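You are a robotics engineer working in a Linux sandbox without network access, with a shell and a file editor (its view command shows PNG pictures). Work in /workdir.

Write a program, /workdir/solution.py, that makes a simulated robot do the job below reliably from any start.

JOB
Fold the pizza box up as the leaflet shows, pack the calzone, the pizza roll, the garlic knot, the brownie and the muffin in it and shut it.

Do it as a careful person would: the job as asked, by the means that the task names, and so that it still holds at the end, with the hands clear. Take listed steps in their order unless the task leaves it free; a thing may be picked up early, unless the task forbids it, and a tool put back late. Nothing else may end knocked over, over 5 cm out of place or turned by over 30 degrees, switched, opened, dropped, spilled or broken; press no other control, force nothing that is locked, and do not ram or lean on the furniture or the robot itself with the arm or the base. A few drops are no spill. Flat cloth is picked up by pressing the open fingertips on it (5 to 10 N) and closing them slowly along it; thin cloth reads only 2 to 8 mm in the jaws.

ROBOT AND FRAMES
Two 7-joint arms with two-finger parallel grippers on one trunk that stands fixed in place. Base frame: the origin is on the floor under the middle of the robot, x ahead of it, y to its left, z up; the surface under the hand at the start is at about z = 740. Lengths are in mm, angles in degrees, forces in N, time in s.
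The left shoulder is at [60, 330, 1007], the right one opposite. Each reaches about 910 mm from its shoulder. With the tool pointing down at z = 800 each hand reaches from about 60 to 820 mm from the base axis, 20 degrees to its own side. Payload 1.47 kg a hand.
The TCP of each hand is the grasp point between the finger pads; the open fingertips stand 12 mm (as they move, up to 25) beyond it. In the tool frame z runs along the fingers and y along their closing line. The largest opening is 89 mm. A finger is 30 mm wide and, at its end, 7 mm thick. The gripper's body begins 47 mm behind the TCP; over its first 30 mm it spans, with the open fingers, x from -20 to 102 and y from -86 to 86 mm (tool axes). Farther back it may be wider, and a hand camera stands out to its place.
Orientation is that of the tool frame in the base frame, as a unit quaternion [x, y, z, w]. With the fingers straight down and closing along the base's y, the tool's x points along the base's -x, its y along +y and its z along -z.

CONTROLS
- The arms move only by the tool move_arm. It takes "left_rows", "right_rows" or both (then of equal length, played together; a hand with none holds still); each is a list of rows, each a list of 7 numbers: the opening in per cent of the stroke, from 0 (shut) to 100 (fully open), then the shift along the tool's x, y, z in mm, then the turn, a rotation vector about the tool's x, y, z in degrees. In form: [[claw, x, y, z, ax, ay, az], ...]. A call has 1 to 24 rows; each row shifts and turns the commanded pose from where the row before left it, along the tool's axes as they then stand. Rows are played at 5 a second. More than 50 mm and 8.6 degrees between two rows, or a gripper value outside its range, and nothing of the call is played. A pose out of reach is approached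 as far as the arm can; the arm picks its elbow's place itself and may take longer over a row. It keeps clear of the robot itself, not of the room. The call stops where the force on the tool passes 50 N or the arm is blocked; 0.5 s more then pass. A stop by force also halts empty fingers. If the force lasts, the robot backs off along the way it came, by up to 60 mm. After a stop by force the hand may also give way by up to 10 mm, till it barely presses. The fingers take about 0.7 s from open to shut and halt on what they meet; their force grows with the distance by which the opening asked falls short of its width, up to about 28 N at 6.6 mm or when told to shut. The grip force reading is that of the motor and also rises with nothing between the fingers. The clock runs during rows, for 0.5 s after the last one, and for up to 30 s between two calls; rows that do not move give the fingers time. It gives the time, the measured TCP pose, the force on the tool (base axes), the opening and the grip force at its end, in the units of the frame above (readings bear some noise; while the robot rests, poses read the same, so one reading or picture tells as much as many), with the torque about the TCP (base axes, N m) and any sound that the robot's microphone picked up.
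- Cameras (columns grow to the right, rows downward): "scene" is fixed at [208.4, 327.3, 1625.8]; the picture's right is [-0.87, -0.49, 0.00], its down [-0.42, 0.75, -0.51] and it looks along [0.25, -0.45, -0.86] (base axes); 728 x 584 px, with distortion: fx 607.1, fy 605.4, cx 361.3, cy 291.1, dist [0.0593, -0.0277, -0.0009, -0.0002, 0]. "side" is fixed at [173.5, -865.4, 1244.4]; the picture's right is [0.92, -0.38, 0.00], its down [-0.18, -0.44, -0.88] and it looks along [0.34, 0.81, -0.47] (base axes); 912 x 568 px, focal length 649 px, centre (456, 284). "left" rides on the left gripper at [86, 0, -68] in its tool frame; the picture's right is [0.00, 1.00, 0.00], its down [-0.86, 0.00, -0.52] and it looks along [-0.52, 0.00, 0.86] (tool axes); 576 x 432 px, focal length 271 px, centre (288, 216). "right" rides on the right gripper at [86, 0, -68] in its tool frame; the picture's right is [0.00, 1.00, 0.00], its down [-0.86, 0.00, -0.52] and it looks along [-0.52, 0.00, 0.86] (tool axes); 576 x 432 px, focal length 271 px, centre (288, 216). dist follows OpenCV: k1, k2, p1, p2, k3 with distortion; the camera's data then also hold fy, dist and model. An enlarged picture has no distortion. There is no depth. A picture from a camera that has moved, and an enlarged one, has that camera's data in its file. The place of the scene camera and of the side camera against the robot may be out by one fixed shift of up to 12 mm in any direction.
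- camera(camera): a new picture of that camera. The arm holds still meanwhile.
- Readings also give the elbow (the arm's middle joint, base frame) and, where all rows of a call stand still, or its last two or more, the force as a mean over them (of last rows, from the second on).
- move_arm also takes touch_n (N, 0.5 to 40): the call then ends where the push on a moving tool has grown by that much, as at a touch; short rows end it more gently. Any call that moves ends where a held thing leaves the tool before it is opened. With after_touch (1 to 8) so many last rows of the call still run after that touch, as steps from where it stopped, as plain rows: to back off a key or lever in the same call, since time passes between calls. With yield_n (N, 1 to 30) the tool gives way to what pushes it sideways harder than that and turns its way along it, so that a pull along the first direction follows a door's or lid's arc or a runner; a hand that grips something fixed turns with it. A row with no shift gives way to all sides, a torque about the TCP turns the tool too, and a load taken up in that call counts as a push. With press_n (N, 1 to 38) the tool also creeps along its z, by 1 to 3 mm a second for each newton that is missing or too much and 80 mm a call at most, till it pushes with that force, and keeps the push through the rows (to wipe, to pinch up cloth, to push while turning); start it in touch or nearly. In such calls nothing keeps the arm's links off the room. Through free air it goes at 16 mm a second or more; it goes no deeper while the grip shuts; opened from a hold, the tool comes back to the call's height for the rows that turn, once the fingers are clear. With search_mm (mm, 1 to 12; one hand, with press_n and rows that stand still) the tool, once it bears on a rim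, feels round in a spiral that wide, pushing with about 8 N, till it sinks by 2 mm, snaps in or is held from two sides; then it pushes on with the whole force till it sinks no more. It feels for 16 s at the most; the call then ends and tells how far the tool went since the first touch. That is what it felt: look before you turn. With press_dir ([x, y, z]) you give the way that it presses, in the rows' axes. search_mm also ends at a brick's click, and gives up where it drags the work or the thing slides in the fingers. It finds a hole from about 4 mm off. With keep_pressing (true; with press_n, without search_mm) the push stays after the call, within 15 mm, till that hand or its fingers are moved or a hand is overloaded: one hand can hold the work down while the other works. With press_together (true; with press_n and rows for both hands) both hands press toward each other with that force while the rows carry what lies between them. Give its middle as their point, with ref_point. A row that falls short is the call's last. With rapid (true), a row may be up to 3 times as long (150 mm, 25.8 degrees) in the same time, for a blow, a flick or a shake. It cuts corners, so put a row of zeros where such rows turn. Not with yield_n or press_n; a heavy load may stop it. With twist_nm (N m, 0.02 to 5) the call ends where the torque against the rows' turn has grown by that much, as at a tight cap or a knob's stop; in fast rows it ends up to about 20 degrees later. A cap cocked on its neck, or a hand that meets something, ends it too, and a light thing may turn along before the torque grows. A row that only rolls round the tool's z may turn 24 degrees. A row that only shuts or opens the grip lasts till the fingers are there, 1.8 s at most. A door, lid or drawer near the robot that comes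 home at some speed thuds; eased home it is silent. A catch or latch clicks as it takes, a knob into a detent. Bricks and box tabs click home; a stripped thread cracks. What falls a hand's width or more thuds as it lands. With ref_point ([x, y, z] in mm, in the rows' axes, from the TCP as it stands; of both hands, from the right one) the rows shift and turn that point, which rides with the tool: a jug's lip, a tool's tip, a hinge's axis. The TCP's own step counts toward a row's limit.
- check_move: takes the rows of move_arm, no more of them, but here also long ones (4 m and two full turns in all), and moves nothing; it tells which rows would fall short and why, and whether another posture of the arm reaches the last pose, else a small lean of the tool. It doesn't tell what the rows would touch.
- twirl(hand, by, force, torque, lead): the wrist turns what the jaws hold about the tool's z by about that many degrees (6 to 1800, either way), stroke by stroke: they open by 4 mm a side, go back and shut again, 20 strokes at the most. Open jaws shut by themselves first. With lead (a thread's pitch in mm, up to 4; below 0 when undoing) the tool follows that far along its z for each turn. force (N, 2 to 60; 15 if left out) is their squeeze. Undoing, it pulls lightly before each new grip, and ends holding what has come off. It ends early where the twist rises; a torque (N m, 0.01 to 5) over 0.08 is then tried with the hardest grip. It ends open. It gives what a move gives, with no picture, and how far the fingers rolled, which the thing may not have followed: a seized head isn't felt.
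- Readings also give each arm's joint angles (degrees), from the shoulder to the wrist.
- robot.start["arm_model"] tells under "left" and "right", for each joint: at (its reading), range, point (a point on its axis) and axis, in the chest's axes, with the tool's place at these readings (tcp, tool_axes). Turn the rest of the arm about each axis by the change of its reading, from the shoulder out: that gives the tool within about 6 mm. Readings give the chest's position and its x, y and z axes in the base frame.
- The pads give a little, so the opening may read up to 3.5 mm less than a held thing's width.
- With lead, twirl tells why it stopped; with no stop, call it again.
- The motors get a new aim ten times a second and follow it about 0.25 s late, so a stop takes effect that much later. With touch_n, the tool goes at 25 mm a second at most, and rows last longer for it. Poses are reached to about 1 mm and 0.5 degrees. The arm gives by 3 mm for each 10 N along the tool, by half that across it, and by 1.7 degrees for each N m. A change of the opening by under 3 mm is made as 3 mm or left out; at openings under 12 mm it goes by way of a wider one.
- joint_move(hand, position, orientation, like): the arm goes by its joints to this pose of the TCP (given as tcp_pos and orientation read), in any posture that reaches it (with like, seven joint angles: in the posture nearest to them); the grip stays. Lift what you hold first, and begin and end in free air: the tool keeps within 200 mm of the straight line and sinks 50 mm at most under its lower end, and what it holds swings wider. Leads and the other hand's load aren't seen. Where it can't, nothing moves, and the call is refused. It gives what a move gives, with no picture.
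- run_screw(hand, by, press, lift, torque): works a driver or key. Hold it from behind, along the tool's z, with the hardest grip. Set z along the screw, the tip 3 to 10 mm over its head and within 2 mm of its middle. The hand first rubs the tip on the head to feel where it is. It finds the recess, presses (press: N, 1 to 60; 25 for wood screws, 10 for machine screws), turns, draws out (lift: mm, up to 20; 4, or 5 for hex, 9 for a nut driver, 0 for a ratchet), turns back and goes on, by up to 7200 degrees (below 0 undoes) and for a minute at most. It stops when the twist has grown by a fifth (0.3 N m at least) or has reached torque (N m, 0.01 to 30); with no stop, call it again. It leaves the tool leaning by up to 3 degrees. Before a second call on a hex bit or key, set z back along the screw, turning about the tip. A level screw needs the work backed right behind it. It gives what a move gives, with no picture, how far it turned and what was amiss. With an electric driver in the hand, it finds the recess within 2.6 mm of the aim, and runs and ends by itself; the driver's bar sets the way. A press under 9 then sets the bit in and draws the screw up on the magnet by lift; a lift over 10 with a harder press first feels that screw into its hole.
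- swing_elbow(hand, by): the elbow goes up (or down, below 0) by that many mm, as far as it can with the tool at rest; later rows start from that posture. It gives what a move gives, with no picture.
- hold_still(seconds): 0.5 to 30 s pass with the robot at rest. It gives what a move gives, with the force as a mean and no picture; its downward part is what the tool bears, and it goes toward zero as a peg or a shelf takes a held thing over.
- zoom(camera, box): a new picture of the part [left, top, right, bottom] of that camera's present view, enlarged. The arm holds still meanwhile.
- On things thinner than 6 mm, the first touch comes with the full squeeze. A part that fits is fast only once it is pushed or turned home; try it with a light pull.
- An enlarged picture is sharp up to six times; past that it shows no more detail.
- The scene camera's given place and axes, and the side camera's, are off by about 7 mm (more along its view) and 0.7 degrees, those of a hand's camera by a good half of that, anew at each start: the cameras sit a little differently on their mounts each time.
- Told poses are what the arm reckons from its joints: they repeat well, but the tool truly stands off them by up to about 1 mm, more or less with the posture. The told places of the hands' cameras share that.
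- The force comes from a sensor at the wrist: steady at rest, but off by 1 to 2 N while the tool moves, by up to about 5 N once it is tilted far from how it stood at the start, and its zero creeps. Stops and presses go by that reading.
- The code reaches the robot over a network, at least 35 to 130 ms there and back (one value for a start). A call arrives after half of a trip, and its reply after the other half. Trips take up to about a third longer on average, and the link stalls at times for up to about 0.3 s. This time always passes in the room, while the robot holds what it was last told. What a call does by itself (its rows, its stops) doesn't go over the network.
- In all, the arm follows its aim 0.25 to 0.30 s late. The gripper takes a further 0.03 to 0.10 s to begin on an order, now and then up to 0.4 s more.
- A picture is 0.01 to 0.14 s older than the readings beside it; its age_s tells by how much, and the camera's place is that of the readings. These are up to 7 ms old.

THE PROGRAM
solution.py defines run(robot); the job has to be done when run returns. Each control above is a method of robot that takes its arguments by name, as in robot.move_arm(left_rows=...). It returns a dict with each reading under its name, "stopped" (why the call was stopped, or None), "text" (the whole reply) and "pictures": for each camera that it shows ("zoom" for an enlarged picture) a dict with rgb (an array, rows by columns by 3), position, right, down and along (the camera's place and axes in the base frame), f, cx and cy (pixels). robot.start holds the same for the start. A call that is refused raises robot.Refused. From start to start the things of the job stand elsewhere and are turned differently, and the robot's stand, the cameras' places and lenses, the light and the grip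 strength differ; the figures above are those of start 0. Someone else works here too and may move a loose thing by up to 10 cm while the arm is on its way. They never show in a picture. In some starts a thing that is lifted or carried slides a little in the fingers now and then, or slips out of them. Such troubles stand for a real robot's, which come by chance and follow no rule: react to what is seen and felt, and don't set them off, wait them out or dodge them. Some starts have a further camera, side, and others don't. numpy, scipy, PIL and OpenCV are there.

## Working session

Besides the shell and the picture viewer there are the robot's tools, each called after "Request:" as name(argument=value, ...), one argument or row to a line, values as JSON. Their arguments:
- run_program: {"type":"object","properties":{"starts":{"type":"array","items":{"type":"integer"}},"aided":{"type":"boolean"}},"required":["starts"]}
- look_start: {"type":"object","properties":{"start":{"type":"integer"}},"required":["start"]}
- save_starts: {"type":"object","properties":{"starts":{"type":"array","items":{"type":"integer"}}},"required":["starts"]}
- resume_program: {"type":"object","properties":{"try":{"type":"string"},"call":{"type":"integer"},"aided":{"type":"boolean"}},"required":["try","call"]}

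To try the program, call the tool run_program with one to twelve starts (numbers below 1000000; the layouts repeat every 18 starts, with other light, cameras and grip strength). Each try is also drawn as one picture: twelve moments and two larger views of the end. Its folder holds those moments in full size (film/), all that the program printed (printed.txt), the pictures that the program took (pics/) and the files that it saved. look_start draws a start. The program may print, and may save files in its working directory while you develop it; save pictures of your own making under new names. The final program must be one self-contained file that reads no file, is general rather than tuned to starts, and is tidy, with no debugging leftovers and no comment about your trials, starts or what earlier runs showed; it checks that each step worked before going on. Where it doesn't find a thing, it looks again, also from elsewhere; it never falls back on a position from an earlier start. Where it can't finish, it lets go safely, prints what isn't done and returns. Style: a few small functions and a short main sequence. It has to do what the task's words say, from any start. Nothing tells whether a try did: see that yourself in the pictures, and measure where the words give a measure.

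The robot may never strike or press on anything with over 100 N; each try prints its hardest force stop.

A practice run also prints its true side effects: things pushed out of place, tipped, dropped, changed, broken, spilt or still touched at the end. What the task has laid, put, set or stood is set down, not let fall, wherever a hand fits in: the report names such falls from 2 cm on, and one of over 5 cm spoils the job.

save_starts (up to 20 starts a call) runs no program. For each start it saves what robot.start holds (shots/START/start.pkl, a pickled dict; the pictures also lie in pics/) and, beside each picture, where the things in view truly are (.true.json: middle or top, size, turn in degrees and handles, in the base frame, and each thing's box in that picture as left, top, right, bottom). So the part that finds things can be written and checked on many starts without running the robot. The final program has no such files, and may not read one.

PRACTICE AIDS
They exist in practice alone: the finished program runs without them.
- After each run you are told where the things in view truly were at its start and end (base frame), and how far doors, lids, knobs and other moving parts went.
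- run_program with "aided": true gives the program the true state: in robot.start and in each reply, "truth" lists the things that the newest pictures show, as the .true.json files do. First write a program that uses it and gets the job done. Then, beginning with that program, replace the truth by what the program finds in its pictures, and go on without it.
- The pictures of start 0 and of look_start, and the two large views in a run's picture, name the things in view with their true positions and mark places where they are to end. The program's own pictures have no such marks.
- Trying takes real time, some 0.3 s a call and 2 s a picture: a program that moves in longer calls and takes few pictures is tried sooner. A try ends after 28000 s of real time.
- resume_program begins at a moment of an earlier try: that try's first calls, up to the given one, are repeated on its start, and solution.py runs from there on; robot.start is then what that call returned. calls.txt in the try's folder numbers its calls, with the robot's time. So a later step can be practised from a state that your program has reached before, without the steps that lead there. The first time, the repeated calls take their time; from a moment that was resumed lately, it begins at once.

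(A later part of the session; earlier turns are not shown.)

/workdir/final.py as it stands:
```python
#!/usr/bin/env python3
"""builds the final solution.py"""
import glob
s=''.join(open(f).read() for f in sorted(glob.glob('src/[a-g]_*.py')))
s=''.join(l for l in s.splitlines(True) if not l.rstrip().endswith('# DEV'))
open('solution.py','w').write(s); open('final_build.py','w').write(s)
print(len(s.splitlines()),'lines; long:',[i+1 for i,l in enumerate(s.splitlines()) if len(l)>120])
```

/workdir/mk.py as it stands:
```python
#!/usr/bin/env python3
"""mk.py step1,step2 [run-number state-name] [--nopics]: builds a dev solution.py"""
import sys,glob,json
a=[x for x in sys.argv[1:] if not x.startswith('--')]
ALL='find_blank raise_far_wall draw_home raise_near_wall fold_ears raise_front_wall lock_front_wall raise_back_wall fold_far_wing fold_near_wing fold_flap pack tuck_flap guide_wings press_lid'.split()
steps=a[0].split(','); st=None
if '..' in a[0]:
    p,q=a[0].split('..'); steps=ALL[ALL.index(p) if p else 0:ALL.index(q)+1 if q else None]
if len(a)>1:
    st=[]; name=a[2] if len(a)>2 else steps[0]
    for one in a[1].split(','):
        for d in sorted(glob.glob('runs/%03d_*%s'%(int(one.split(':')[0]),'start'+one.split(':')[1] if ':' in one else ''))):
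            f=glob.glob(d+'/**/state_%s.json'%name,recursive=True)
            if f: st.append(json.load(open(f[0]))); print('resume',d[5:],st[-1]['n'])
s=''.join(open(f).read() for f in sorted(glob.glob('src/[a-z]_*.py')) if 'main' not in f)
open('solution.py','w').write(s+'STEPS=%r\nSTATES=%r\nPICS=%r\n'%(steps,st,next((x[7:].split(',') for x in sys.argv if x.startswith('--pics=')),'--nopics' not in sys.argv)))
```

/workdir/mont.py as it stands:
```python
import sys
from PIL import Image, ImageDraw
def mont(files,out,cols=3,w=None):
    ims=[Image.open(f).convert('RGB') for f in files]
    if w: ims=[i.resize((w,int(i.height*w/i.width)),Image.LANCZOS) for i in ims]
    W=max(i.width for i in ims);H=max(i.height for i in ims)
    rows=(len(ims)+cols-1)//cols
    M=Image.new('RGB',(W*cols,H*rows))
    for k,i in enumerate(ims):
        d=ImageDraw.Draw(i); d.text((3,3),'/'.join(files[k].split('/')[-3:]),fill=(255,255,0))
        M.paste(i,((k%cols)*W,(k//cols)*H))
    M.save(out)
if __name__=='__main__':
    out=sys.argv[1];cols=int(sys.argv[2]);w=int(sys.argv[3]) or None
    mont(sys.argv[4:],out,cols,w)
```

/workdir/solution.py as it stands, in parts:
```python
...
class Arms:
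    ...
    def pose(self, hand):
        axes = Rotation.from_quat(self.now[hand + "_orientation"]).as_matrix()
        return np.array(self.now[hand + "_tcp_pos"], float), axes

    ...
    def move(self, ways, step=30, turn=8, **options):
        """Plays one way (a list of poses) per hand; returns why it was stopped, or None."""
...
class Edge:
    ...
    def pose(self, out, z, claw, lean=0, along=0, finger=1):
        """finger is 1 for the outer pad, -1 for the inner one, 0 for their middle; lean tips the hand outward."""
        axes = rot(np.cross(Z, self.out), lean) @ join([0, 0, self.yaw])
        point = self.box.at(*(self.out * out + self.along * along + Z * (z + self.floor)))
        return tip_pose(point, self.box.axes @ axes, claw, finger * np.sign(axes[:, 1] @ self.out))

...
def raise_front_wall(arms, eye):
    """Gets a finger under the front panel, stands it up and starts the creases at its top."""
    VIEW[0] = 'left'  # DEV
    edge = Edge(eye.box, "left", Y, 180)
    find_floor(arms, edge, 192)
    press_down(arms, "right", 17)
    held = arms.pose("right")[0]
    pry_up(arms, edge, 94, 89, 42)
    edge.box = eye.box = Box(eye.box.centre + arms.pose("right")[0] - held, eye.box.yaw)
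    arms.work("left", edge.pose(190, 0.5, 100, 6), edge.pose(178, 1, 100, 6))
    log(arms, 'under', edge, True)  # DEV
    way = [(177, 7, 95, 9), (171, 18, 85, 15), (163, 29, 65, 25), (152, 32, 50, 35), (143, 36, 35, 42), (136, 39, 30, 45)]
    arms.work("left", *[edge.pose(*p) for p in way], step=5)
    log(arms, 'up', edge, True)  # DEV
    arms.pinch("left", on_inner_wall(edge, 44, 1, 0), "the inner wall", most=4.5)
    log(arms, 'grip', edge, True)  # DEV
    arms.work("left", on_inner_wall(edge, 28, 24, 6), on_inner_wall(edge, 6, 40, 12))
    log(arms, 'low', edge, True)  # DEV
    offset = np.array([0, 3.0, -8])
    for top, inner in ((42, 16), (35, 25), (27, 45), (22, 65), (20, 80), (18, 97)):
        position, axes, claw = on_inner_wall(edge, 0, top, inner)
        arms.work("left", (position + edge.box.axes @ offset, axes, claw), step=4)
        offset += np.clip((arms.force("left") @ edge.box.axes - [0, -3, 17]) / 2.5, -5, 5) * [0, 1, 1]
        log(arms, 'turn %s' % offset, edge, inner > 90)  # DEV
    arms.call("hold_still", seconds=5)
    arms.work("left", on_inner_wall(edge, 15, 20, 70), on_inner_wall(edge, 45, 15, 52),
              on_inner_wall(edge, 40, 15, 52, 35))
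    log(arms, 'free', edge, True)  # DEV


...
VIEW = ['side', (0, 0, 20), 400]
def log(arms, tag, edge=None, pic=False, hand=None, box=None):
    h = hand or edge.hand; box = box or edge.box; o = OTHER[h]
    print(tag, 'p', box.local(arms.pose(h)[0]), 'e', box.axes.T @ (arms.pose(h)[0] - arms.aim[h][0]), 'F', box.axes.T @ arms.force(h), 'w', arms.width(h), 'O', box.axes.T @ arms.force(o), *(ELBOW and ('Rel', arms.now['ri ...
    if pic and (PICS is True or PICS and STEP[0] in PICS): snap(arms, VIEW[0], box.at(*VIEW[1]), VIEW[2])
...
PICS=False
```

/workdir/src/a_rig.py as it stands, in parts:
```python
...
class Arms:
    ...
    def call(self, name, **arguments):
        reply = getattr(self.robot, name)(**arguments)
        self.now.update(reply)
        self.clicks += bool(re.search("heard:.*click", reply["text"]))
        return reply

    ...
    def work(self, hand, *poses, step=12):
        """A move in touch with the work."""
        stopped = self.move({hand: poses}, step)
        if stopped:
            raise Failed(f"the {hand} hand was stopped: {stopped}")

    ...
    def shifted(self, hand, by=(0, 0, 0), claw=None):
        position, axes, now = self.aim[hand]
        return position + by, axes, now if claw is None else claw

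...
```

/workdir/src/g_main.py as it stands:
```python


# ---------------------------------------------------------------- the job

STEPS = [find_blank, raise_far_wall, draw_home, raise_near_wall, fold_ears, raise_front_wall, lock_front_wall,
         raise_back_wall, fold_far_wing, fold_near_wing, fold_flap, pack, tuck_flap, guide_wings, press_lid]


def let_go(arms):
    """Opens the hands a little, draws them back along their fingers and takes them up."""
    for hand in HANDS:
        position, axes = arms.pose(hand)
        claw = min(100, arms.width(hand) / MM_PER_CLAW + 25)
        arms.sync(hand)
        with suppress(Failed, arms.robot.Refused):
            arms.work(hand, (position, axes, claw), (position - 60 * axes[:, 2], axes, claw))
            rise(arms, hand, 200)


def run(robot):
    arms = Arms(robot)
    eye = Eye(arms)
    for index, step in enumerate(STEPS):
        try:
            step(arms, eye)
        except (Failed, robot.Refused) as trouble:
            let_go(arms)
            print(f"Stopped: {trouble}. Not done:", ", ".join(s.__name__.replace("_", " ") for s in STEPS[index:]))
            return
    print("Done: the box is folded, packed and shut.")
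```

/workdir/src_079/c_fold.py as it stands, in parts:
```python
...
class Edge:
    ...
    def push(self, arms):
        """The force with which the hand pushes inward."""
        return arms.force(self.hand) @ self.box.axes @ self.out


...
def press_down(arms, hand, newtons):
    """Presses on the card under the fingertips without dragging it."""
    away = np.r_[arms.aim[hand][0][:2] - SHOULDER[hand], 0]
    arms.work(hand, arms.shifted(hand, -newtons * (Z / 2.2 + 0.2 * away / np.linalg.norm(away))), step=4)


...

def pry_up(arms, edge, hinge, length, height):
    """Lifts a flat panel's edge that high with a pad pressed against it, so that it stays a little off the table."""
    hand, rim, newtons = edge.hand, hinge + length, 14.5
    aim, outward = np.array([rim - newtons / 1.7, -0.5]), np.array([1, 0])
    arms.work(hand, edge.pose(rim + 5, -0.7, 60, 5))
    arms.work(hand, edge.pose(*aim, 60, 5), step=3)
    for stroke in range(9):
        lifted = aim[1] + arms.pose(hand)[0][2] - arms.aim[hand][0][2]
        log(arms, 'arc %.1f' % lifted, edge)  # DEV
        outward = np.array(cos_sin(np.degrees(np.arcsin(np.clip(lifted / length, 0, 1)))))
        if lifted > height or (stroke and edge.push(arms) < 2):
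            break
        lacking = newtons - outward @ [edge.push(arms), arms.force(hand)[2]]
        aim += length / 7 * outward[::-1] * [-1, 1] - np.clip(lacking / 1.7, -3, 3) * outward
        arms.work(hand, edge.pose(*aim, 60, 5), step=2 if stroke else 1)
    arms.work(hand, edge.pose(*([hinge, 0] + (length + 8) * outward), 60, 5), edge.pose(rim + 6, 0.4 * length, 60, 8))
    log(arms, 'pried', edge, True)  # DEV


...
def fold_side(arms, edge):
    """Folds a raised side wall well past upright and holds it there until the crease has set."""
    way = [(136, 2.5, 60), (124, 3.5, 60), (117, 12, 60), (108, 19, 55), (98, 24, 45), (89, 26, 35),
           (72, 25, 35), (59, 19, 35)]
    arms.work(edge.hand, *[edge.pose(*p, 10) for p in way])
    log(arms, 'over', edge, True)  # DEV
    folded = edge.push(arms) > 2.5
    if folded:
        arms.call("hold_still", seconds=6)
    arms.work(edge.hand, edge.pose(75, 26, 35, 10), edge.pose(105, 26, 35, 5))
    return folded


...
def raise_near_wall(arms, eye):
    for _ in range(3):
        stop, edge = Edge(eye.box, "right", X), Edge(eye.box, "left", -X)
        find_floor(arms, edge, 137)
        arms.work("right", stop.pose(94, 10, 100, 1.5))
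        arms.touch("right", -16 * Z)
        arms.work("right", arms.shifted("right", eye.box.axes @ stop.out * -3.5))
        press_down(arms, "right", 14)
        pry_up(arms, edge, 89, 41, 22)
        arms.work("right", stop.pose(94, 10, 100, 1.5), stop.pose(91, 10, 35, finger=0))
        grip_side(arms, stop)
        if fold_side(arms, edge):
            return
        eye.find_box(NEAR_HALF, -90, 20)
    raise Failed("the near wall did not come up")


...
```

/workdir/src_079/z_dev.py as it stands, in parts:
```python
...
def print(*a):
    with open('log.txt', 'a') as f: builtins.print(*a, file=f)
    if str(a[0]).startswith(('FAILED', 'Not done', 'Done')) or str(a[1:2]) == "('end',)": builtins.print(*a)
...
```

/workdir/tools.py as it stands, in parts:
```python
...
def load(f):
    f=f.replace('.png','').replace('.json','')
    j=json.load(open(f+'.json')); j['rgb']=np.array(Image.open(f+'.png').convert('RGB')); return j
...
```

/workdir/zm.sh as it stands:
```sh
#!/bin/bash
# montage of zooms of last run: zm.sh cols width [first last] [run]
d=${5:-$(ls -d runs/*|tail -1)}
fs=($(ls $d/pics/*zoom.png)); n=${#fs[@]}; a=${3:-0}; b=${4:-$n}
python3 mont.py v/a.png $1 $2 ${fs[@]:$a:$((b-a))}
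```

```bash
cd /workdir && cp -r src src_080
cat st.sh; grep -n -A40 "== raise_far_wall" runs/080_start30/log.txt | cut -c1-170; echo; grep -A60 "== pack" runs/080_start43/log.txt | cut -c1-170
```

```text
#!/bin/bash
# st.sh run step [starts...]: short log of one step
r=$1; st=$2; shift; shift
for d in runs/$(printf %03d $r)_*; do [ -n "$1" ] && [[ ! " $* " =~ " ${d##*start} " ]] && continue; echo "## $d"; sed -n "/== $st/,/ after /p" $d/log.txt | python3 -c "
import sys,re
t=sys.stdin.read()
t=re.sub(r'\n     \(',' (',t); t=re.sub(r'(-?\d+\.\d*)',lambda m:str(round(float(m[1]))),t); t=re.sub(r' +',' ',t).replace('[ ','[').replace(' ]',']')
t=re.sub(r' [lr]be=\d+','',t); t=re.sub(r'STOPPED.*left the tool.*','(left tool)',t); t=re.sub(r'\n +bw~-?0 lid -?0','',t)
if '$BOX'=='': t=re.sub(r'(?<!after) \(\[\d+, -?\d+, \d+\], -?\d+, \d+\)','',t)
print('\n'.join(l[:150] for l in t.rstrip().split('\n')[1:]))"; done
4:== raise_far_wall call 10 t 19.3
5-    find [484.1 -96.8  -5.4] share 0.57  ('err', array([-1.9,  1.2, -0.4]))
6-arc 0.8 p [103.6  -2.8  25.8] e [ 6.8 -2.8  1.3] F [11.8  0.2 -0.7] w 55.2 O [-6.3  1.2 10.9]
7-arc 6.1 p [102.3  -3.4  31.1] e [ 7.1 -3.4  0.8] F [11.5 -0.7 -1.5] w 55.2 O [-7.7  1.3 11.1]
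8-arc 11.4 p [100.4  -3.8  36.4] e [ 8.1 -3.8  0.6] F [14.9 -0.2 -2.1] w 55.7 O [-9.4  1.8 12.2]
9-arc 17.6 p [98.8 -3.7 42.6] e [ 8.5 -3.7  1.3] F [14.2 -0.3 -1.7] w 55.7 O [-9.7  1.8 12.1]
10-arc 20.6 p [86.9 -0.1 45.6] e [ 0.4 -0.1 -0.4] F [-0.1  0.1 -0.4] w 52.9 O [-4.7 -0.1  9.9]
11-pried p [113.1   0.2  43.1] e [0.4 0.2 0.4] F [ 0.2 -0.3 -0.4] w 52.9 O [-4.6  0.2  9.6]
12-over p [53.   0.2 49.4] e [5.1 0.2 2.8] F [6.7 0.9 1.7] w 32.4 O [-9.6  0.2 11.6]
13-    after ([485.0, -101.0, 741.0], 174.0, 0) ls=90
14-== draw_home call 33 t 58.8
15-    find [ 428.9 -159.    -5.3] share 0.55  ('err', array([-2.1,  1. , -0.3]))
16-    after ([431.0, -160.0, 742.0], 175.0, 0) ls=90
17-== raise_near_wall call 38 t 64.6
18-arc -0.2 p [-106.    -0.8   24.1] e [-9.1 -0.8  0.3] F [-14.    2.7   4.9] w 54.5 O [7.9 0.8 7.5]
19-arc 0.8 p [-105.2   -0.3   25.1] e [-8.7 -0.3 -4.6] F [-11.   -0.3  -2.7] w 53.6 O [8.5 0.7 7.6]
20-arc 8.4 p [-102.     0.1   32.7] e [-7.6  0.1 -2.8] F [-9.3 -0.2 -2. ] w 54.5 O [6.9 0.  8.8]
21-arc 11.7 p [-99.7  -0.   36. ] e [-9.5 -0.  -4.6] F [-11.4  -0.2  -2.7] w 55.7 O [8.5 0.6 7.8]
22-arc 16.3 p [-96.5  -0.7  40.6] e [-10.3  -0.7  -4.9] F [-12.8   0.2  -1.8] w 55.7 O [10.2  0.4  7.1]
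23-STOPPED stopped in row 4 (right hand): the held thing left the tool; the commanded pose is now the measured one
24-arc 25.5 p [-83.9  -0.7  49.8] e [-2.  -0.7 -0.2] F [-3.2  1.2  2.1] w 53.1 O [ 3.6 -0.7  1.2]
25-pried p [-113.5   -0.6   41. ] e [-0.8 -0.6 -1. ] F [0.8 0.2 0.1] w 53.6 O [ 1.  -0.1  2. ]
26-STOPPED stopped in row 12 (left hand): the force on the tool passed its limit at 50 N (the readings are from after the stop); the commanded pose is now the measured on
27-FAILED raise_near_wall the left hand was stopped: stopped in row 12 (left hand): the force on the tool passed its limit at 50 N (the readings are from after the stop);
28-    after ([440.0, -165.0, 744.0], 174.0, 0) ls=92 rs=84

== pack call 181 t 337.1
    find [ 446.1 -107.4   16.1] share 0.64  ('err', array([ 0.1, -2.4,  0.1]))
    foods 184 
   rejump [83.2, -68.5, -73.9, 140.1, -39.3, 62.6, -52.9]
    foods 187 zone 0.87 [ 2. -1.] -3 | roll 0.84 [ 1. -1.] | knot 0.72 [-2. -2.] | wnie 0.84 [2. 0.] 2 | ffin 0.83 [ 1. -1.]
    foods 189 zone 0.76 [ 0. -1.] -3
   floor 12 12.517249154453225 [0.  1.1 1.1]
   holds 27.7 [5.2, 5.4, 5.4]
STOPPED stopped in row 19 (left hand): the held thing left the tool; the commanded pose is now the measured one
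   carried 25.4 0.0 [0.  1.  0.1]
    find [ 446.  -107.6   16.2] share 0.65  ('err', array([ 0. , -2.6,  0.2]))
    foods 200 zone --
   rejump [67.4, -36.4, -64.6, 142.8, -2.0, 50.8, -82.0]
    foods 203 zone 0.61 [-1.  4.] -7 | roll 0.83 [ 1. -1.] | knot 0.72 [-2. -2.] | wnie 0.85 [1. 0.] -3 | ffin 0.83 [ 1. -1.]
    foods 205 zone 0.83 [-2. -3.] 3
   floor 12 34.017249154453225 [0.2 0.6 0. ]
    find [ 446.2 -106.9   16.1] share 0.62  ('err', array([ 0.2, -1.9,  0.1]))
    foods 209 zone --
    foods 211 zone 0.61 [-2.  3.] -7 | roll 0.83 [ 1. -1.] | knot 0.71 [-3. -3.] | wnie 0.86 [1. 0.] -3 | ffin 0.82 [ 1. -1.]
   floor 12 33.61724915445325 [ 0.2  0.6 -0.1]
    find [ 446.  -106.3   16.1] share 0.61  ('err', array([-0. , -1.3,  0.1]))
    foods 216 zone --
    foods 218 zone 0.61 [-1.  4.] -7 | roll 0.84 [ 1. -1.] | knot 0.73 [-2. -2.] | wnie 0.85 [1. 0.] -3 | ffin 0.83 [ 1. -1.]
    foods 220 zone 0.81 [-2.  0.] -2
   floor 12 34.11724915445325 [ 0.2  0.5 -0.1]
    find [ 446.1 -107.4   16.2] share 0.65  ('err', array([ 0.1, -2.4,  0.2]))
    foods 224 zone --
    foods 226 zone 0.62 [-1.  2.] -2 | roll 0.84 [ 1. -1.] | knot 0.74 [-2. -2.] | wnie 0.86 [0. 0.] -3 | ffin 0.82 [ 1. -1.]
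    foods 228 zone 0.80 [-2. -3.] 3
   floor 12 33.81724915445329 [-0.2  0.6  0. ]
    find [ 445.9 -107.    16. ] share 0.61  ('err', array([-0.1, -2. ,  0. ]))
    foods 232 zone --
    foods 234 zone 0.61 [-1.  3.] -7 | roll 0.84 [ 1. -1.] | knot 0.75 [-2. -2.] | wnie 0.85 [1. 0.] -3 | ffin 0.83 [ 1. -1.]
   floor 12 33.9172491544532 [-0.1  0.6 -0.1]
    find [ 445.7 -106.6   16.1] share 0.60  ('err', array([-0.3, -1.6,  0.1]))
    foods 239 zone --
    foods 241 zone 0.61 [-1.  3.] -7 | roll 0.85 [ 1. -1.] | knot 0.74 [-2. -2.] | wnie 0.86 [2. 0.] 2 | ffin 0.82 [ 1. -1.]
    foods 243 zone 0.83 [-2. -3.] 3
   floor 12 33.71724915445327 [-0.5  0.9  0.1]
    find [ 446.3 -107.4   16.1] share 0.65  ('err', array([ 0.3, -2.4,  0.1]))
    foods 247 zone --
   rejump [64.2, -33.2, -61.4, 143.0, 2.7, 50.6, -85.1]
    foods 250 zone 0.61 [-1.  4.] -7 | roll 0.83 [ 1. -1.] | knot 0.72 [-2. -2.] | wnie 0.85 [1. 0.] -3 | ffin 0.83 [ 1. -1.]
    foods 252 zone 0.83 [-2. -2.] 3
   floor 12 34.31724915445329 [-0.6  0.7 -0.1]
    find [ 446.4 -106.7   16.1] share 0.64  ('err', array([ 0.4, -1.7,  0.1]))
    foods 256 zone --
FAILED pack the calzone is not in the box
    after ([446.0, -105.0, 741.0], -164.0, 0) lf=67 wt=79 rs=89 rfe=90 rlw=60 llw=60 iw=100 fw=89
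        bw~27 lid -1
```

```bash
cd /workdir && BOX=1 ./st.sh 80 raise_near_wall 33 46 41 32 | cut -c1-100; grep -n "" runs/080_start30/calls.txt | sed -n 39,60p | cut -c1-260; ls runs/080_start30/film runs/080_start30/pics
```

```text
## runs/080_start32
arc 0 p [-106 -1 25] e [-9 -1 0] F [-13 2 4] w 54 O [7 0 7]
arc 1 p [-105 0 26] e [-8 0 -5] F [-12 0 -3] w 54 O [9 0 7]
arc 6 p [-103 0 31] e [-9 0 -6] F [-11 0 -4] w 53 O [9 0 9]
arc 12 p [-100 0 37] e [-9 0 -5] F [-10 0 -3] w 56 O [8 0 8]
arc 22 p [-88 0 47] e [-2 0 0] F [-4 0 0] w 53 O [7 -1 8]
arc 24 p [-85 -1 50] e [-4 -1 -1] F [-7 0 1] w 52 O [8 -1 8]
pried p [-112 0 43] e [0 0 0] F [0 0 0] w 54 O [4 -1 9]
over p [-48 0 47] e [0 0 0] F [0 0 0] w 31 O [0 0 0]
 find [428 -157 -5] share 1 ('err', array([-1, 0, 0]))
arc 0 p [-105 -1 25] e [-8 -1 0] F [-13 2 4] w 54 O [8 -1 7]
arc 1 p [-105 0 27] e [-9 0 -4] F [-11 0 -3] w 53 O [9 0 8]
arc 6 p [-103 0 32] e [-10 0 -5] F [-12 1 -4] w 53 O [9 -1 9]
arc 12 p [-100 -1 38] e [-9 -1 -4] F [-11 0 -2] w 55 O [9 0 8]
arc 18 p [-96 0 43] e [-10 0 -4] F [-12 0 -2] w 56 O [10 0 7]
arc 24 p [-91 -1 49] e [-10 -1 -2] F [-12 2 2] w 56 O [10 -1 7]
pried p [-113 0 43] e [0 0 0] F [0 0 0] w 54 O [4 -1 8]
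over p [-54 -2 47] e [-6 -2 0] F [-9 0 4] w 32 O [8 -1 -1]
 after ([427, -158, 742], 175, 0) ls=90 rs=80
## runs/080_start33
arc 0 p [-105 -1 26] e [-9 -1 0] F [-13 3 3] w 54 O [8 0 8]
arc 2 p [-105 0 28] e [-9 0 -4] F [-11 0 -3] w 53 O [8 0 8]
arc 6 p [-102 0 33] e [-9 0 -5] F [-12 1 -4] w 53 O [11 0 8]
arc 12 p [-99 0 38] e [-9 0 -5] F [-11 1 -3] w 55 O [10 0 8]
arc 18 p [-95 0 45] e [-9 0 -3] F [-12 1 -1] w 55 O [11 0 6]
arc 24 p [-91 -1 50] e [-10 -1 -2] F [-14 4 2] w 56 O [12 0 6]
pried p [-113 0 45] e [0 0 0] F [1 0 0] w 53 O [3 -1 9]
over p [-53 -1 49] e [-5 -1 1] F [-8 1 4] w 33 O [8 0 -2]
 after ([429, -154, 742], 174, 0) ls=90 rs=80
## runs/080_start41
arc 0 p [-105 0 25] e [-8 0 0] F [-13 4 5] w 54 O [7 1 8]
arc 1 p [-104 0 26] e [-8 0 -5] F [-11 0 -3] w 54 O [9 1 8]
arc 6 p [-103 0 31] e [-9 0 -6] F [-12 0 -4] w 54 O [9 1 9]
arc 12 p [-99 0 37] e [-8 0 -5] F [-10 0 -2] w 56 O [7 0 9]
arc 17 p [-96 0 42] e [-9 0 -5] F [-12 0 -2] w 56 O [10 0 8]
arc 23 p [-91 0 48] e [-9 0 -3] F [-12 1 1] w 56 O [10 1 6]
pried p [-113 0 43] e [0 0 0] F [0 -1 0] w 54 O [5 -1 10]
over p [-54 -2 47] e [-6 -2 1] F [-8 1 4] w 32 O [7 -1 -1]
 after ([431, -159, 741], 175, 0) ls=90 rs=80
## runs/080_start46
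arc 0 p [-106 -1 25] e [-9 -1 0] F [-14 4 5] w 54 O [7 -1 8]
arc 2 p [-105 0 27] e [-8 0 -4] F [-11 1 -2] w 53 O [8 0 8]
arc 8 p [-101 0 33] e [-7 0 -3] F [-10 1 -1] w 54 O [8 -1 8]
arc 12 p [-99 0 37] e [-9 0 -4] F [-12 1 -2] w 55 O [9 0 8]
arc 17 p [-96 -1 42] e [-10 -1 -4] F [-12 1 -2] w 55 O [10 0 7]
arc 24 p [-91 -1 49] e [-10 -1 -2] F [-13 3 2] w 55 O [11 0 6]
pried p [-112 1 44] e [0 1 1] F [0 0 0] w 53 O [4 -1 8]
over p [-53 -2 48] e [-5 -2 1] F [-8 2 4] w 32 O [8 -1 -2]
 after ([429, -157, 742], 175, 0) ls=90 rs=80
39:39 67.0 s move_arm
40:40 68.4 s move_arm
41:41 69.9 s move_arm
42:42 71.3 s move_arm
43:43 72.2 s move_arm
44:44 73.2 s move_arm
45:45 74.0 s move_arm
46:46 75.6 s move_arm
47:47 77.5 s move_arm
48:48 78.9 s move_arm
49:49 80.3 s move_arm
50:50 81.7 s move_arm
51:51 83.4 s move_arm
52:52 84.5 s move_arm
53:53 85.9 s move_arm
54:54 87.5 s move_arm
55:55 88.3 s move_arm
56:56 89.7 s move_arm
57:57 92.6 s move_arm
58:58 92.7 s camera
runs/080_start30/film:
00_0s.png
01_6s.png
02_19s.png
03_25s.png
04_33s.png
05_44s.png
06_55s.png
07_67s.png
08_72s.png
09_77s.png
10_90s.png
11_93s.png

runs/080_start30/pics:
000_left.json
000_left.png
000_right.json
000_right.png
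000_scene.json
000_scene.png
000_side.json
000_side.png
005_left.json
005_left.png
009_left.json
009_left.png
012_left.json
012_left.png
013_side.json
013_side.png
020_left.json
020_left.png
041_side.json
041_side.png
046_left.json
046_left.png
047_side.json
047_side.png
072_side.json
072_side.png
```

View /workdir/runs/080_start30/film.png

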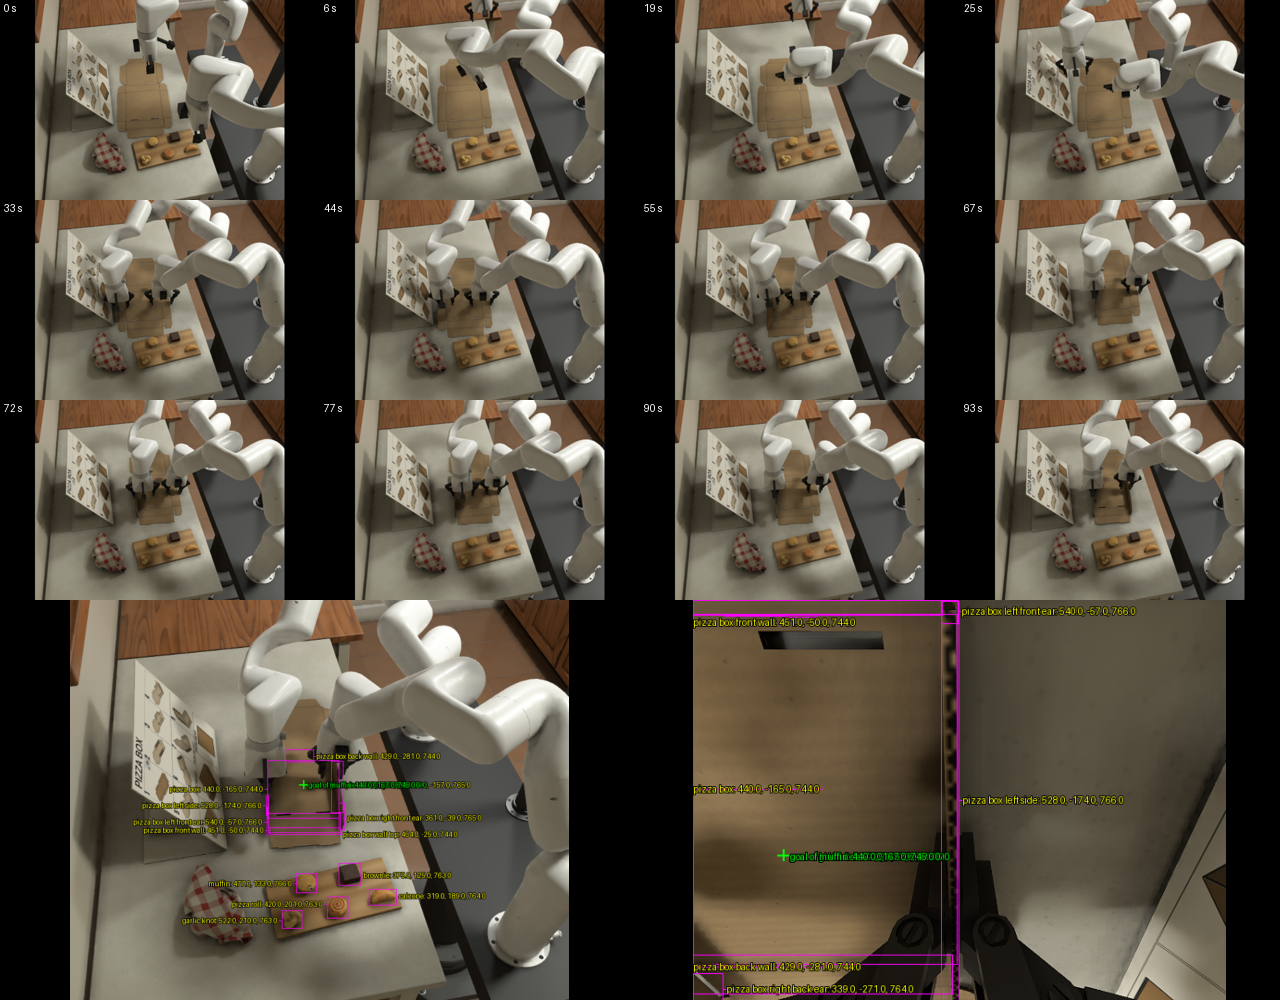

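```bash
cd /workdir && cat > src/y_exp.py <<'E'

def fold_side(arms, edge):
    VIEW[0] = 'left'
    way = [(136, 2.5, 60), (124, 3.5, 60), (117, 12, 60), (108, 19, 55), (98, 24, 45), (89, 26, 35),
           (72, 25, 35), (59, 19, 35)]
    log(arms, 'begin', edge, True)
    for p in way:
        arms.move({edge.hand: [edge.pose(*p, 10)]}, 12)
        log(arms, 'fold %s' % (p,), edge, True)
    return True
E
./mk.py raise_near_wall 80:30 --pics=none; sed -i "s/^PICS=.*/PICS=['x']/" solution.py; python3 - <<'E'
s=open('/workdir/solution.py').read()
s=s.replace("    VIEW[0] = 'left'\n    way = [(136","    VIEW[0] = 'left'; PICS.append('raise_near_wall')\n    way = [(136")
open('/workdir/solution.py','w').write(s)
E
```

```text
resume 080_start30 38
```

Request:
resume_program(
  try="080_start30",
  call=38,
  aided=true,
)

```text
start 30: the program ran to its end; ended at 98 s after 36 calls; force stops 0; side effects: pizza box left side is still touched; picture: runs/081_start30/film.png
truly, at the start (base frame, mm): pizza box middle [486.0, -98.0, 741.0], turned 175.0 degrees; calzone middle [319.0, 189.0, 764.0], turned -85.0 degrees; pizza box inside top [486.0, -99.0, 743.0], turned 175.0 degrees; pizza roll middle [420.0, 201.0, 763.0], turned -85.0 degrees; garlic knot middle [522.0, 210.0, 763.0], turned -85.0 degrees; brownie middle [375.0, 125.0, 763.0], turned -85.0 degrees; muffin middle [477.0, 133.0, 766.0], turned -85.0 degrees; pizza box right side middle [376.0, -87.0, 741.0], turned to 0.0 degrees (shut 90.0, open 0.0); pizza box front wall middle [497.0, 18.0, 741.0], turned to -0.0 degrees (shut 90.0, open 0.0); pizza box back wall middle [475.0, -213.0, 741.0], turned to -0.0 degrees (shut 90.0, open 0.0); pizza box right front ear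 middle [387.0, 30.0, 741.0], turned to -0.0 degrees (shut 90.0, open 0.0); pizza box wall top middle [499.0, 43.0, 741.0], turned to 0.0 degrees (shut 90.0, open 0.0); pizza box left side middle [596.0, -108.0, 741.0], turned to 0.0 degrees (shut 90.0, open 0.0); pizza box right back ear middle [365.0, -202.0, 741.0], turned to 0.0 degrees (shut 90.0, open 0.0); pizza box inner wall middle [501.0, 67.0, 741.0], turned to 0.0 degrees (shut 90.0, open 0.0); pizza box left front ear middle [607.0, 10.0, 741.0], turned to -0.0 degrees (shut 90.0, open 0.0)
truly, at the end (base frame, mm): pizza box middle [429.0, -160.0, 742.0], turned 175.0 degrees; calzone middle [319.0, 189.0, 764.0], turned -85.0 degrees; pizza box inside top [428.0, -162.0, 743.0], turned 175.0 degrees; pizza roll middle [420.0, 201.0, 763.0], turned -85.0 degrees; garlic knot middle [522.0, 210.0, 763.0], turned -85.0 degrees; brownie middle [375.0, 125.0, 763.0], turned -85.0 degrees; muffin middle [477.0, 133.0, 766.0], turned -85.0 degrees; pizza box left side middle [517.0, -168.0, 763.0], turned to 89.7 degrees (shut 90.0, open 0.0); pizza box right side middle [318.0, -150.0, 742.0], turned to 1.6 degrees (shut 90.0, open 0.0); pizza box left back ear middle [507.0, -283.0, 763.0], turned to -0.8 degrees (shut 90.0, open 0.0); pizza box left front ear middle [528.0, -51.0, 763.0], turned to -0.8 degrees (shut 90.0, open 0.0); pizza box front wall middle [439.0, -45.0, 742.0], turned to 0.0 degrees (shut 90.0, open 0.0); pizza box back wall middle [418.0, -276.0, 742.0], turned to -0.0 degrees (shut 90.0, open 0.0); pizza box right front ear middle [329.0, -33.0, 742.0], turned to 0.1 degrees (shut 90.0, open 0.0); pizza box right back ear middle [308.0, -265.0, 742.0], turned to 0.1 degrees (shut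 90.0, open 0.0); pizza box wall top middle [441.0, -20.0, 742.0], turned to -0.0 degrees (shut 90.0, open 0.0)
truly, parts that move: pizza box right side turns from 90 (shut) to 0 (open) degrees: 0 at the start, 0 to 18.1 on the way, 1.6 at the end; pizza box front wall turns from 90 (shut) to 0 (open) degrees: -0 at the start, -0 to 0.1 on the way, 0 at the end; pizza box back wall turns from 90 (shut) to 0 (open) degrees: -0 at the start, -0.1 to 0.5 on the way, -0 at the end; pizza box right front ear turns from 90 (shut) to 0 (open) degrees: -0 at the start, -0 to 0.1 on the way, 0.1 at the end; pizza box wall top turns from 90 (shut) to 0 (open) degrees: 0 at the start, 0 to 0 on the way, -0 at the end; pizza box left side turns from 90 (shut) to 0 (open) degrees: 0 at the start, 0 to 134.6 on the way, 89.7 at the end; pizza box right back ear turns from 90 (shut) to 0 (open) degrees: 0 at the start, 0 to 0.1 on the way, 0.1 at the end; pizza box inner wall turns from 90 (shut) to 0 (open) degrees: 0 at the start, 0 to 0 on the way, -0 at the end
== end call 74 t 98.2
```

```bash
cd /workdir && ./st.sh 81 raise_near_wall | cut -c1-120 | head -12; for r in 79 80; do for d in runs/0${r}_*; do echo -n "${d#runs/} far:"; sed -n '/== raise_far_wall/,/== draw_home/p' $d/log.txt | grep -E "^arc|^over" | awk '{printf "%s ", ($1=="over")?"|":int($2)}'; echo -n " near:";  sed -n '/== raise_near_wall/,/== fold_ears/p' $d/log.txt | grep -E "^arc|^over" | awk '{printf "%s ", ($1=="over")?"|":int($2)}'; echo -n " front:"; sed -n '/== raise_front_wall/,/== lock/p' $d/log.txt | grep -E "^arc" | awk '{printf "%s ", int($2)}'; echo; done; done
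```

```text
## runs/081_start30
arc 0 p [-106 -1 24] e [-9 -1 0] F [-14 2 4] w 54 O [6 0 8]
arc 1 p [-105 0 25] e [-9 0 -4] F [-11 0 -3] w 54 O [8 0 8]
arc 8 p [-102 0 32] e [-8 0 -3] F [-11 1 -1] w 55 O [6 0 9]
arc 11 p [-100 0 36] e [-9 0 -5] F [-11 0 -3] w 55 O [8 0 8]
arc 17 p [-97 -1 41] e [-10 -1 -5] F [-12 1 -2] w 56 O [10 0 8]
arc 25 p [-85 0 49] e [-3 0 -1] F [-5 0 0] w 53 O [8 0 7]
pried p [-113 0 42] e [0 0 0] F [0 0 0] w 54 O [5 -1 8]
(left tool)
begin p [-113 0 42] e [0 0 0] F [0 0 0] w 54 O [0 0 0] ls=90 rs=2
fold (136, 2, 60) p [-113 0 29] e [1 0 0] F [0 0 0] w 54 O [0 0 0] ls=90 rs=2
fold (124, 4, 60) p [-102 0 30] e [0 0 0] F [0 0 0] w 54 O [0 0 0] ls=90
079_start19 far:0 5 11 17 23 |  near:0 1 8 12 17 23 |  front:0 10 23 36 46 
079_start20 far:0 5 11 17 23 |  near:0 1 7 12 16 23 |  front:0 10 23 36 46 
079_start24 far:0 6 12 17 22 |  near:0 0 8 11 16 23 |  front:0 10 24 35 46 
079_start28 far:1 6 11 17 23 |  near:0 1 8 12 17 22 |  front:0 10 23 35 46 
079_start44 far:0 5 11 17 22 |  near:0 1 8 12 16 23 |  front:0 10 23 36 47 
079_start57 far:0 6 11 17 20 |  near:0 1 8 11 17 24 |  front:0 10 23 34 47 
080_start27 far:1 5 11 16 22 |  near:0 1 5 12 21 25 | 0 1 8 11 16 26 |  front:-1 10 23 36 46 
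080_start30 far:0 6 11 17 20 |  near:0 0 8 11 16 25  front:
080_start32 far:0 6 12 17 23 |  near:0 0 5 11 21 24 | 0 1 6 12 17 23 |  front:0 10 23 34 46 
080_start33 far:0 5 10 16 22 |  near:0 1 6 11 18 23 |  front:0 10 22 34 46 
080_start34 far:1 5 11 16 20 |  near:0 1 8 12 17 26 |  front:0 10 23 35 46 
080_start35 far:1 6 12 18 22 |  near:0 1 8 12 17 23 |  front:0 10 23 35 46 
080_start36 far:0 5 11 16 22 |  near:0 1 8 12 17 23 |  front:0 9 22 35 46 
080_start41 far:1 6 12 17 23 |  near:0 0 5 12 16 22 |  front:-1 10 23 35 46 
080_start42 far:0 6 11 17 22 |  near:0 1 8 12 16 23 |  front:-1 10 22 34 46 
080_start43 far:0 6 11 17 23 |  near:0 0 8 12 17 23 |  front:0 10 23 35 46 
080_start46 far:0 5 11 17 22 |  near:0 1 8 12 17 23 |  front:0 10 22 34 46 
080_start47 far:0 5 11 17 22 |  near:0 0 8 12 16 22 |  front:-1 11 23 35 46 
```

```bash
cd /workdir && rm src/y_exp.py && python3 - <<'E'
p='src/c_fold.py'; s=open(p).read()
s=s.replace("""        log(arms, 'arc %.1f' % lifted, edge)  # DEV
""","""        log(arms, 'arc %.1f' % lifted, edge, True)  # DEV
""")
s=s.replace("""        arms.work(hand, edge.pose(*aim, 60, 5), step=2 if stroke else 1)
    arms.work(hand, edge.pose(*([hinge, 0] + (length + 8) * outward), 60, 5), edge.pose(rim + 6, 0.4 * length, 60, 8))
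""","""        lean = 5 + roll * stroke
        arms.work(hand, edge.pose(*aim, 60, lean), step=2 if stroke else 1)
    arms.work(hand, edge.pose(*([hinge, 0] + (length + 8) * outward), 60, lean), edge.pose(rim + 6, 0.4 * length, 60, 8))
""")
s=s.replace("def pry_up(arms, edge, hinge, length, height):","def pry_up(arms, edge, hinge, length, height, roll=0):")
s=s.replace("""        press_down(arms, "right", 14)
        pry_up(arms, edge, 89, 41, 22)
""","""        press_down(arms, "right", 14)
        pry_up(arms, edge, 89, 41, 22, 4)
""")
open(p,'w').write(s)
E
./mk.py raise_near_wall 80:30,80:27,80:32
```

```text
resume 080_start30 38
resume 080_start27 38
resume 080_start32 38
```

Request:
resume_program(
  try="080_start30",
  call=38,
  aided=true,
)

```text
start 30: the program ran to its end; ended at 101 s after 29 calls; force stops 0; side effects: pizza box left side is still touched; picture: runs/082_start30/film.png
truly, at the start (base frame, mm): pizza box middle [486.0, -98.0, 741.0], turned 175.0 degrees; calzone middle [319.0, 189.0, 764.0], turned -85.0 degrees; pizza box inside top [486.0, -99.0, 743.0], turned 175.0 degrees; pizza roll middle [420.0, 201.0, 763.0], turned -85.0 degrees; garlic knot middle [522.0, 210.0, 763.0], turned -85.0 degrees; brownie middle [375.0, 125.0, 763.0], turned -85.0 degrees; muffin middle [477.0, 133.0, 766.0], turned -85.0 degrees; pizza box right side middle [376.0, -87.0, 741.0], turned to 0.0 degrees (shut 90.0, open 0.0); pizza box front wall middle [497.0, 18.0, 741.0], turned to -0.0 degrees (shut 90.0, open 0.0); pizza box back wall middle [475.0, -213.0, 741.0], turned to -0.0 degrees (shut 90.0, open 0.0); pizza box right front ear middle [387.0, 30.0, 741.0], turned to -0.0 degrees (shut 90.0, open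 0.0); pizza box wall top middle [499.0, 43.0, 741.0], turned to 0.0 degrees (shut 90.0, open 0.0); pizza box left side middle [596.0, -108.0, 741.0], turned to 0.0 degrees (shut 90.0, open 0.0); pizza box right back ear middle [365.0, -202.0, 741.0], turned to 0.0 degrees (shut 90.0, open 0.0); pizza box inner wall middle [501.0, 67.0, 741.0], turned to 0.0 degrees (shut 90.0, open 0.0); pizza box left front ear middle [607.0, 10.0, 741.0], turned to -0.0 degrees (shut 90.0, open 0.0)
truly, at the end (base frame, mm): pizza box middle [428.0, -161.0, 742.0], turned 175.0 degrees; calzone middle [319.0, 189.0, 764.0], turned -85.0 degrees; pizza box inside top [428.0, -162.0, 743.0], turned 175.0 degrees; pizza roll middle [420.0, 201.0, 763.0], turned -85.0 degrees; garlic knot middle [522.0, 210.0, 763.0], turned -85.0 degrees; brownie middle [375.0, 125.0, 763.0], turned -85.0 degrees; muffin middle [477.0, 133.0, 766.0], turned -85.0 degrees; pizza box left side middle [517.0, -169.0, 763.0], turned to 89.9 degrees (shut 90.0, open 0.0); pizza box right side middle [336.0, -152.0, 763.0], turned to 80.0 degrees (shut 90.0, open 0.0); pizza box left front ear middle [528.0, -52.0, 763.0], turned to -0.8 degrees (shut 90.0, open 0.0); pizza box left back ear middle [507.0, -284.0, 763.0], turned to -0.8 degrees (shut 90.0, open 0.0); pizza box right front ear middle [346.0, -35.0, 763.0], turned to -1.0 degrees (shut 90.0, open 0.0); pizza box right back ear middle [325.0, -267.0, 762.0], turned to -1.0 degrees (shut 90.0, open 0.0); pizza box front wall middle [439.0, -45.0, 742.0], turned to 0.0 degrees (shut 90.0, open 0.0); pizza box back wall middle [418.0, -276.0, 741.0], turned to -0.0 degrees (shut 90.0, open 0.0); pizza box wall top middle [441.0, -21.0, 742.0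], turned to -0.0 degrees (shut 90.0, open 0.0)
truly, parts that move: pizza box right side turns from 90 (shut) to 0 (open) degrees: 0 at the start, 0 to 137 on the way, 80 at the end; pizza box front wall turns from 90 (shut) to 0 (open) degrees: -0 at the start, -0 to 0.1 on the way, 0 at the end; pizza box back wall turns from 90 (shut) to 0 (open) degrees: -0 at the start, -0.1 to 0.3 on the way, -0 at the end; pizza box right front ear turns from 90 (shut) to 0 (open) degrees: -0 at the start, -3.5 to 0.1 on the way, -1 at the end; pizza box wall top turns from 90 (shut) to 0 (open) degrees: 0 at the start, 0 to 0 on the way, -0 at the end; pizza box left side turns from 90 (shut) to 0 (open) degrees: 0 at the start, 0 to 90.5 on the way, 89.9 at the end; pizza box right back ear turns from 90 (shut) to 0 (open) degrees: 0 at the start, -3.7 to 0.1 on the way, -1 at the end; pizza box inner wall turns from 90 (shut) to 0 (open) degrees: 0 at the start, 0 to 0 on the way, -0 at the end
== end call 67 t 100.7
```

```bash
cd /workdir && BOX=1 ./st.sh 82 raise_near_wall | cut -c1-130; grep "     (" runs/082_start30/log.txt | head -8 | cut -c1-80; ./zm.sh 4 400 0 7 82
```

```text
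## runs/082_start30
arc 0 p [-106 -1 24] e [-9 -1 0] F [-14 2 5] w 54 O [7 0 8] ([429, -161, 741], 175, 0) ls=85
arc 1 p [-105 0 25] e [-8 0 -4] F [-11 0 -3] w 54 O [8 0 8] ([430, -161, 741], 175, 0) ls=85
arc 8 p [-104 0 34] e [-7 0 -3] F [-9 -1 -2] w 55 O [6 0 9] ([432, -161, 742], 175, 1) rs=8 ls=90
arc 12 p [-103 -1 40] e [-9 -1 -4] F [-11 0 -2] w 56 O [9 0 8] ([433, -162, 743], 175, 1) rs=12 ls=90
arc 18 p [-102 0 46] e [-10 0 -3] F [-13 1 -2] w 56 O [11 0 7] ([434, -162, 743], 175, 1) rs=19 ls=90
arc 24 p [-99 -1 54] e [-9 -1 -2] F [-12 0 1] w 56 O [12 0 5] ([435, -163, 741], 175, 0) rs=32 ls=90
pried p [-113 1 41] e [0 1 -1] F [0 0 0] w 54 O [4 0 8] ([430, -162, 741], 175, 0) rs=10 ls=88
over p [-55 -2 46] e [-7 -2 0] F [-9 0 2] w 33 O [9 0 -2] ([433, -162, 742], 175, 0) ls=90 rs=135
 after ([428, -161, 742], 175, 0) ls=90 rs=80
     ([429.0, -161.0, 741.0], 175.0, 0) ls=85
     ([430.0, -161.0, 741.0], 175.0, 0) ls=85
     ([432.0, -161.0, 742.0], 175.0, 1) rs=8 ls=90
     ([433.0, -162.0, 743.0], 175.0, 1) rs=12 ls=90
     ([434.0, -162.0, 743.0], 175.0, 1) rs=19 ls=90
     ([435.0, -163.0, 741.0], 175.0, 0) rs=32 ls=90
     ([430.0, -162.0, 741.0], 175.0, 0) rs=10 ls=88
     ([433.0, -162.0, 742.0], 175.0, 0) ls=90 rs=135ls: cannot access '82/pics/*zoom.png': No such file or directory
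Traceback (most recent call last):
  File "/workdir/mont.py", line 15, in <module>
    mont(sys.argv[4:],out,cols,w)
    ~~~~^^^^^^^^^^^^^^^^^^^^^^^^^
  File "/workdir/mont.py", line 6, in mont
    W=max(i.width for i in ims);H=max(i.height for i in ims)
ValueError: max() iterable argument is empty
```

View /workdir/v/a.png

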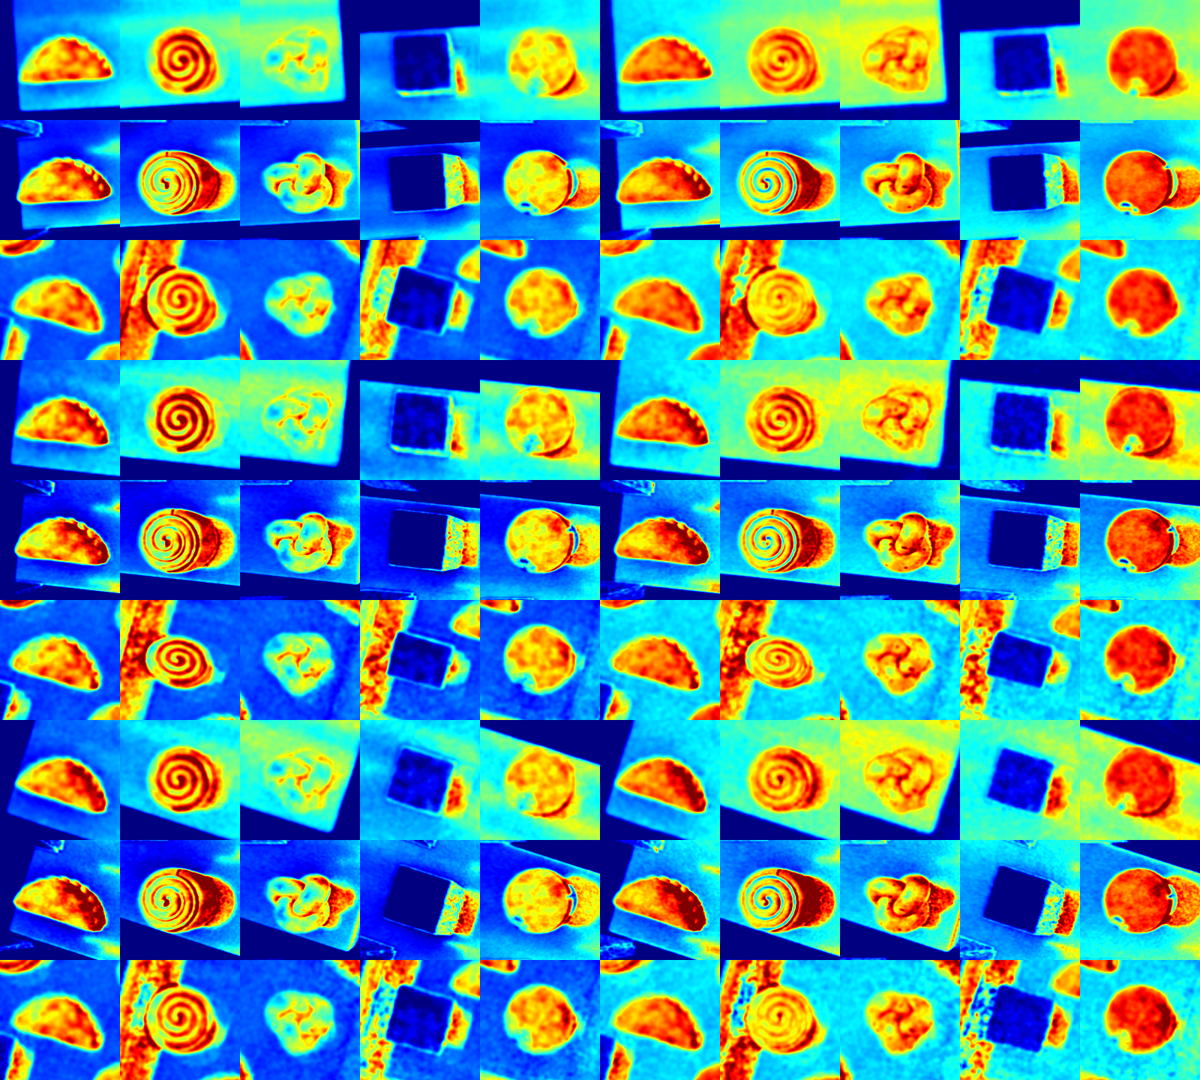

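```bash
cd /workdir && python3 - <<'E'
import json,glob
for i in range(18):
    f=glob.glob('shots/%d/pics/*scene.true.json'%i)[0]
    t=json.load(open(f)); t=t if isinstance(t,list) else t.get('things',t)
    b=[x for x in t if x['name']=='pizza box'][0]; l=[x for x in t if 'leaflet' in x['name']]
    print(i,b['centre'][:2],b['yaw'],l and (l[0]['centre'],l[0]['yaw']),end=' | ')
p='src/c_fold.py'; s=open(p).read()
s=s.replace("pry_up(arms, edge, 89, 41, 22, 4)","pry_up(arms, edge, 89, 41, 26, 4)").replace("pry_up(arms, edge, 89, 41, 22)","pry_up(arms, edge, 89, 41, 24, 2.5)")
s=s.replace('''    arms.work(edge.hand, *[edge.pose(*p, 10) for p in way])
    log(arms, 'over', edge, True)  # DEV
    folded = edge.push(arms) > 2.5
    if folded:
        arms.call("hold_still", seconds=6)
''','''    if arms.move({edge.hand: [edge.pose(*p, 10) for p in way]}, step=6, touch_n=24):
        log(arms, 'jam', edge, True)  # DEV
        arms.work(edge.hand, arms.shifted(edge.hand, 20 * Z + 15 * edge.box.axes @ edge.out, 60))
        return False
    log(arms, 'over', edge, True)  # DEV
    folded = edge.push(arms) > 2.5
    if folded:
        arms.call("hold_still", seconds=6)
''')
open(p,'w').write(s)
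E
./mk.py ..raise_near_wall --pics=raise_far_wall,raise_near_wall
```

```text
0 [493.0, -127.0] 166.0 [] | 1 [458.0, -161.0] 176.0 [] | 2 [448.0, -166.0] 153.0 [] | 3 [438.0, -147.0] 179.0 [] | 4 [351.0, -175.0] -179.0 ([750.0, -191.0, 873.0], -88.0) | 5 [374.0, -173.0] 171.0 [] | 6 [459.0, -137.0] 174.0 [] | 7 [450.0, -160.0] 170.0 [] | 8 [516.0, -141.0] 166.0 [] | 9 [476.0, -153.0] 150.0 [] | 10 [467.0, -144.0] 170.0 [] | 11 [474.0, -133.0] 159.0 [] | 12 [486.0, -98.0] 175.0 [] | 13 [430.0, -129.0] -161.0 [] | 14 [438.0, -112.0] 158.0 [] | 15 [364.0, -138.0] 165.0 [] | 16 [397.0, -127.0] 165.0 [] | 17 [379.0, -92.0] -178.0 [] | 
```

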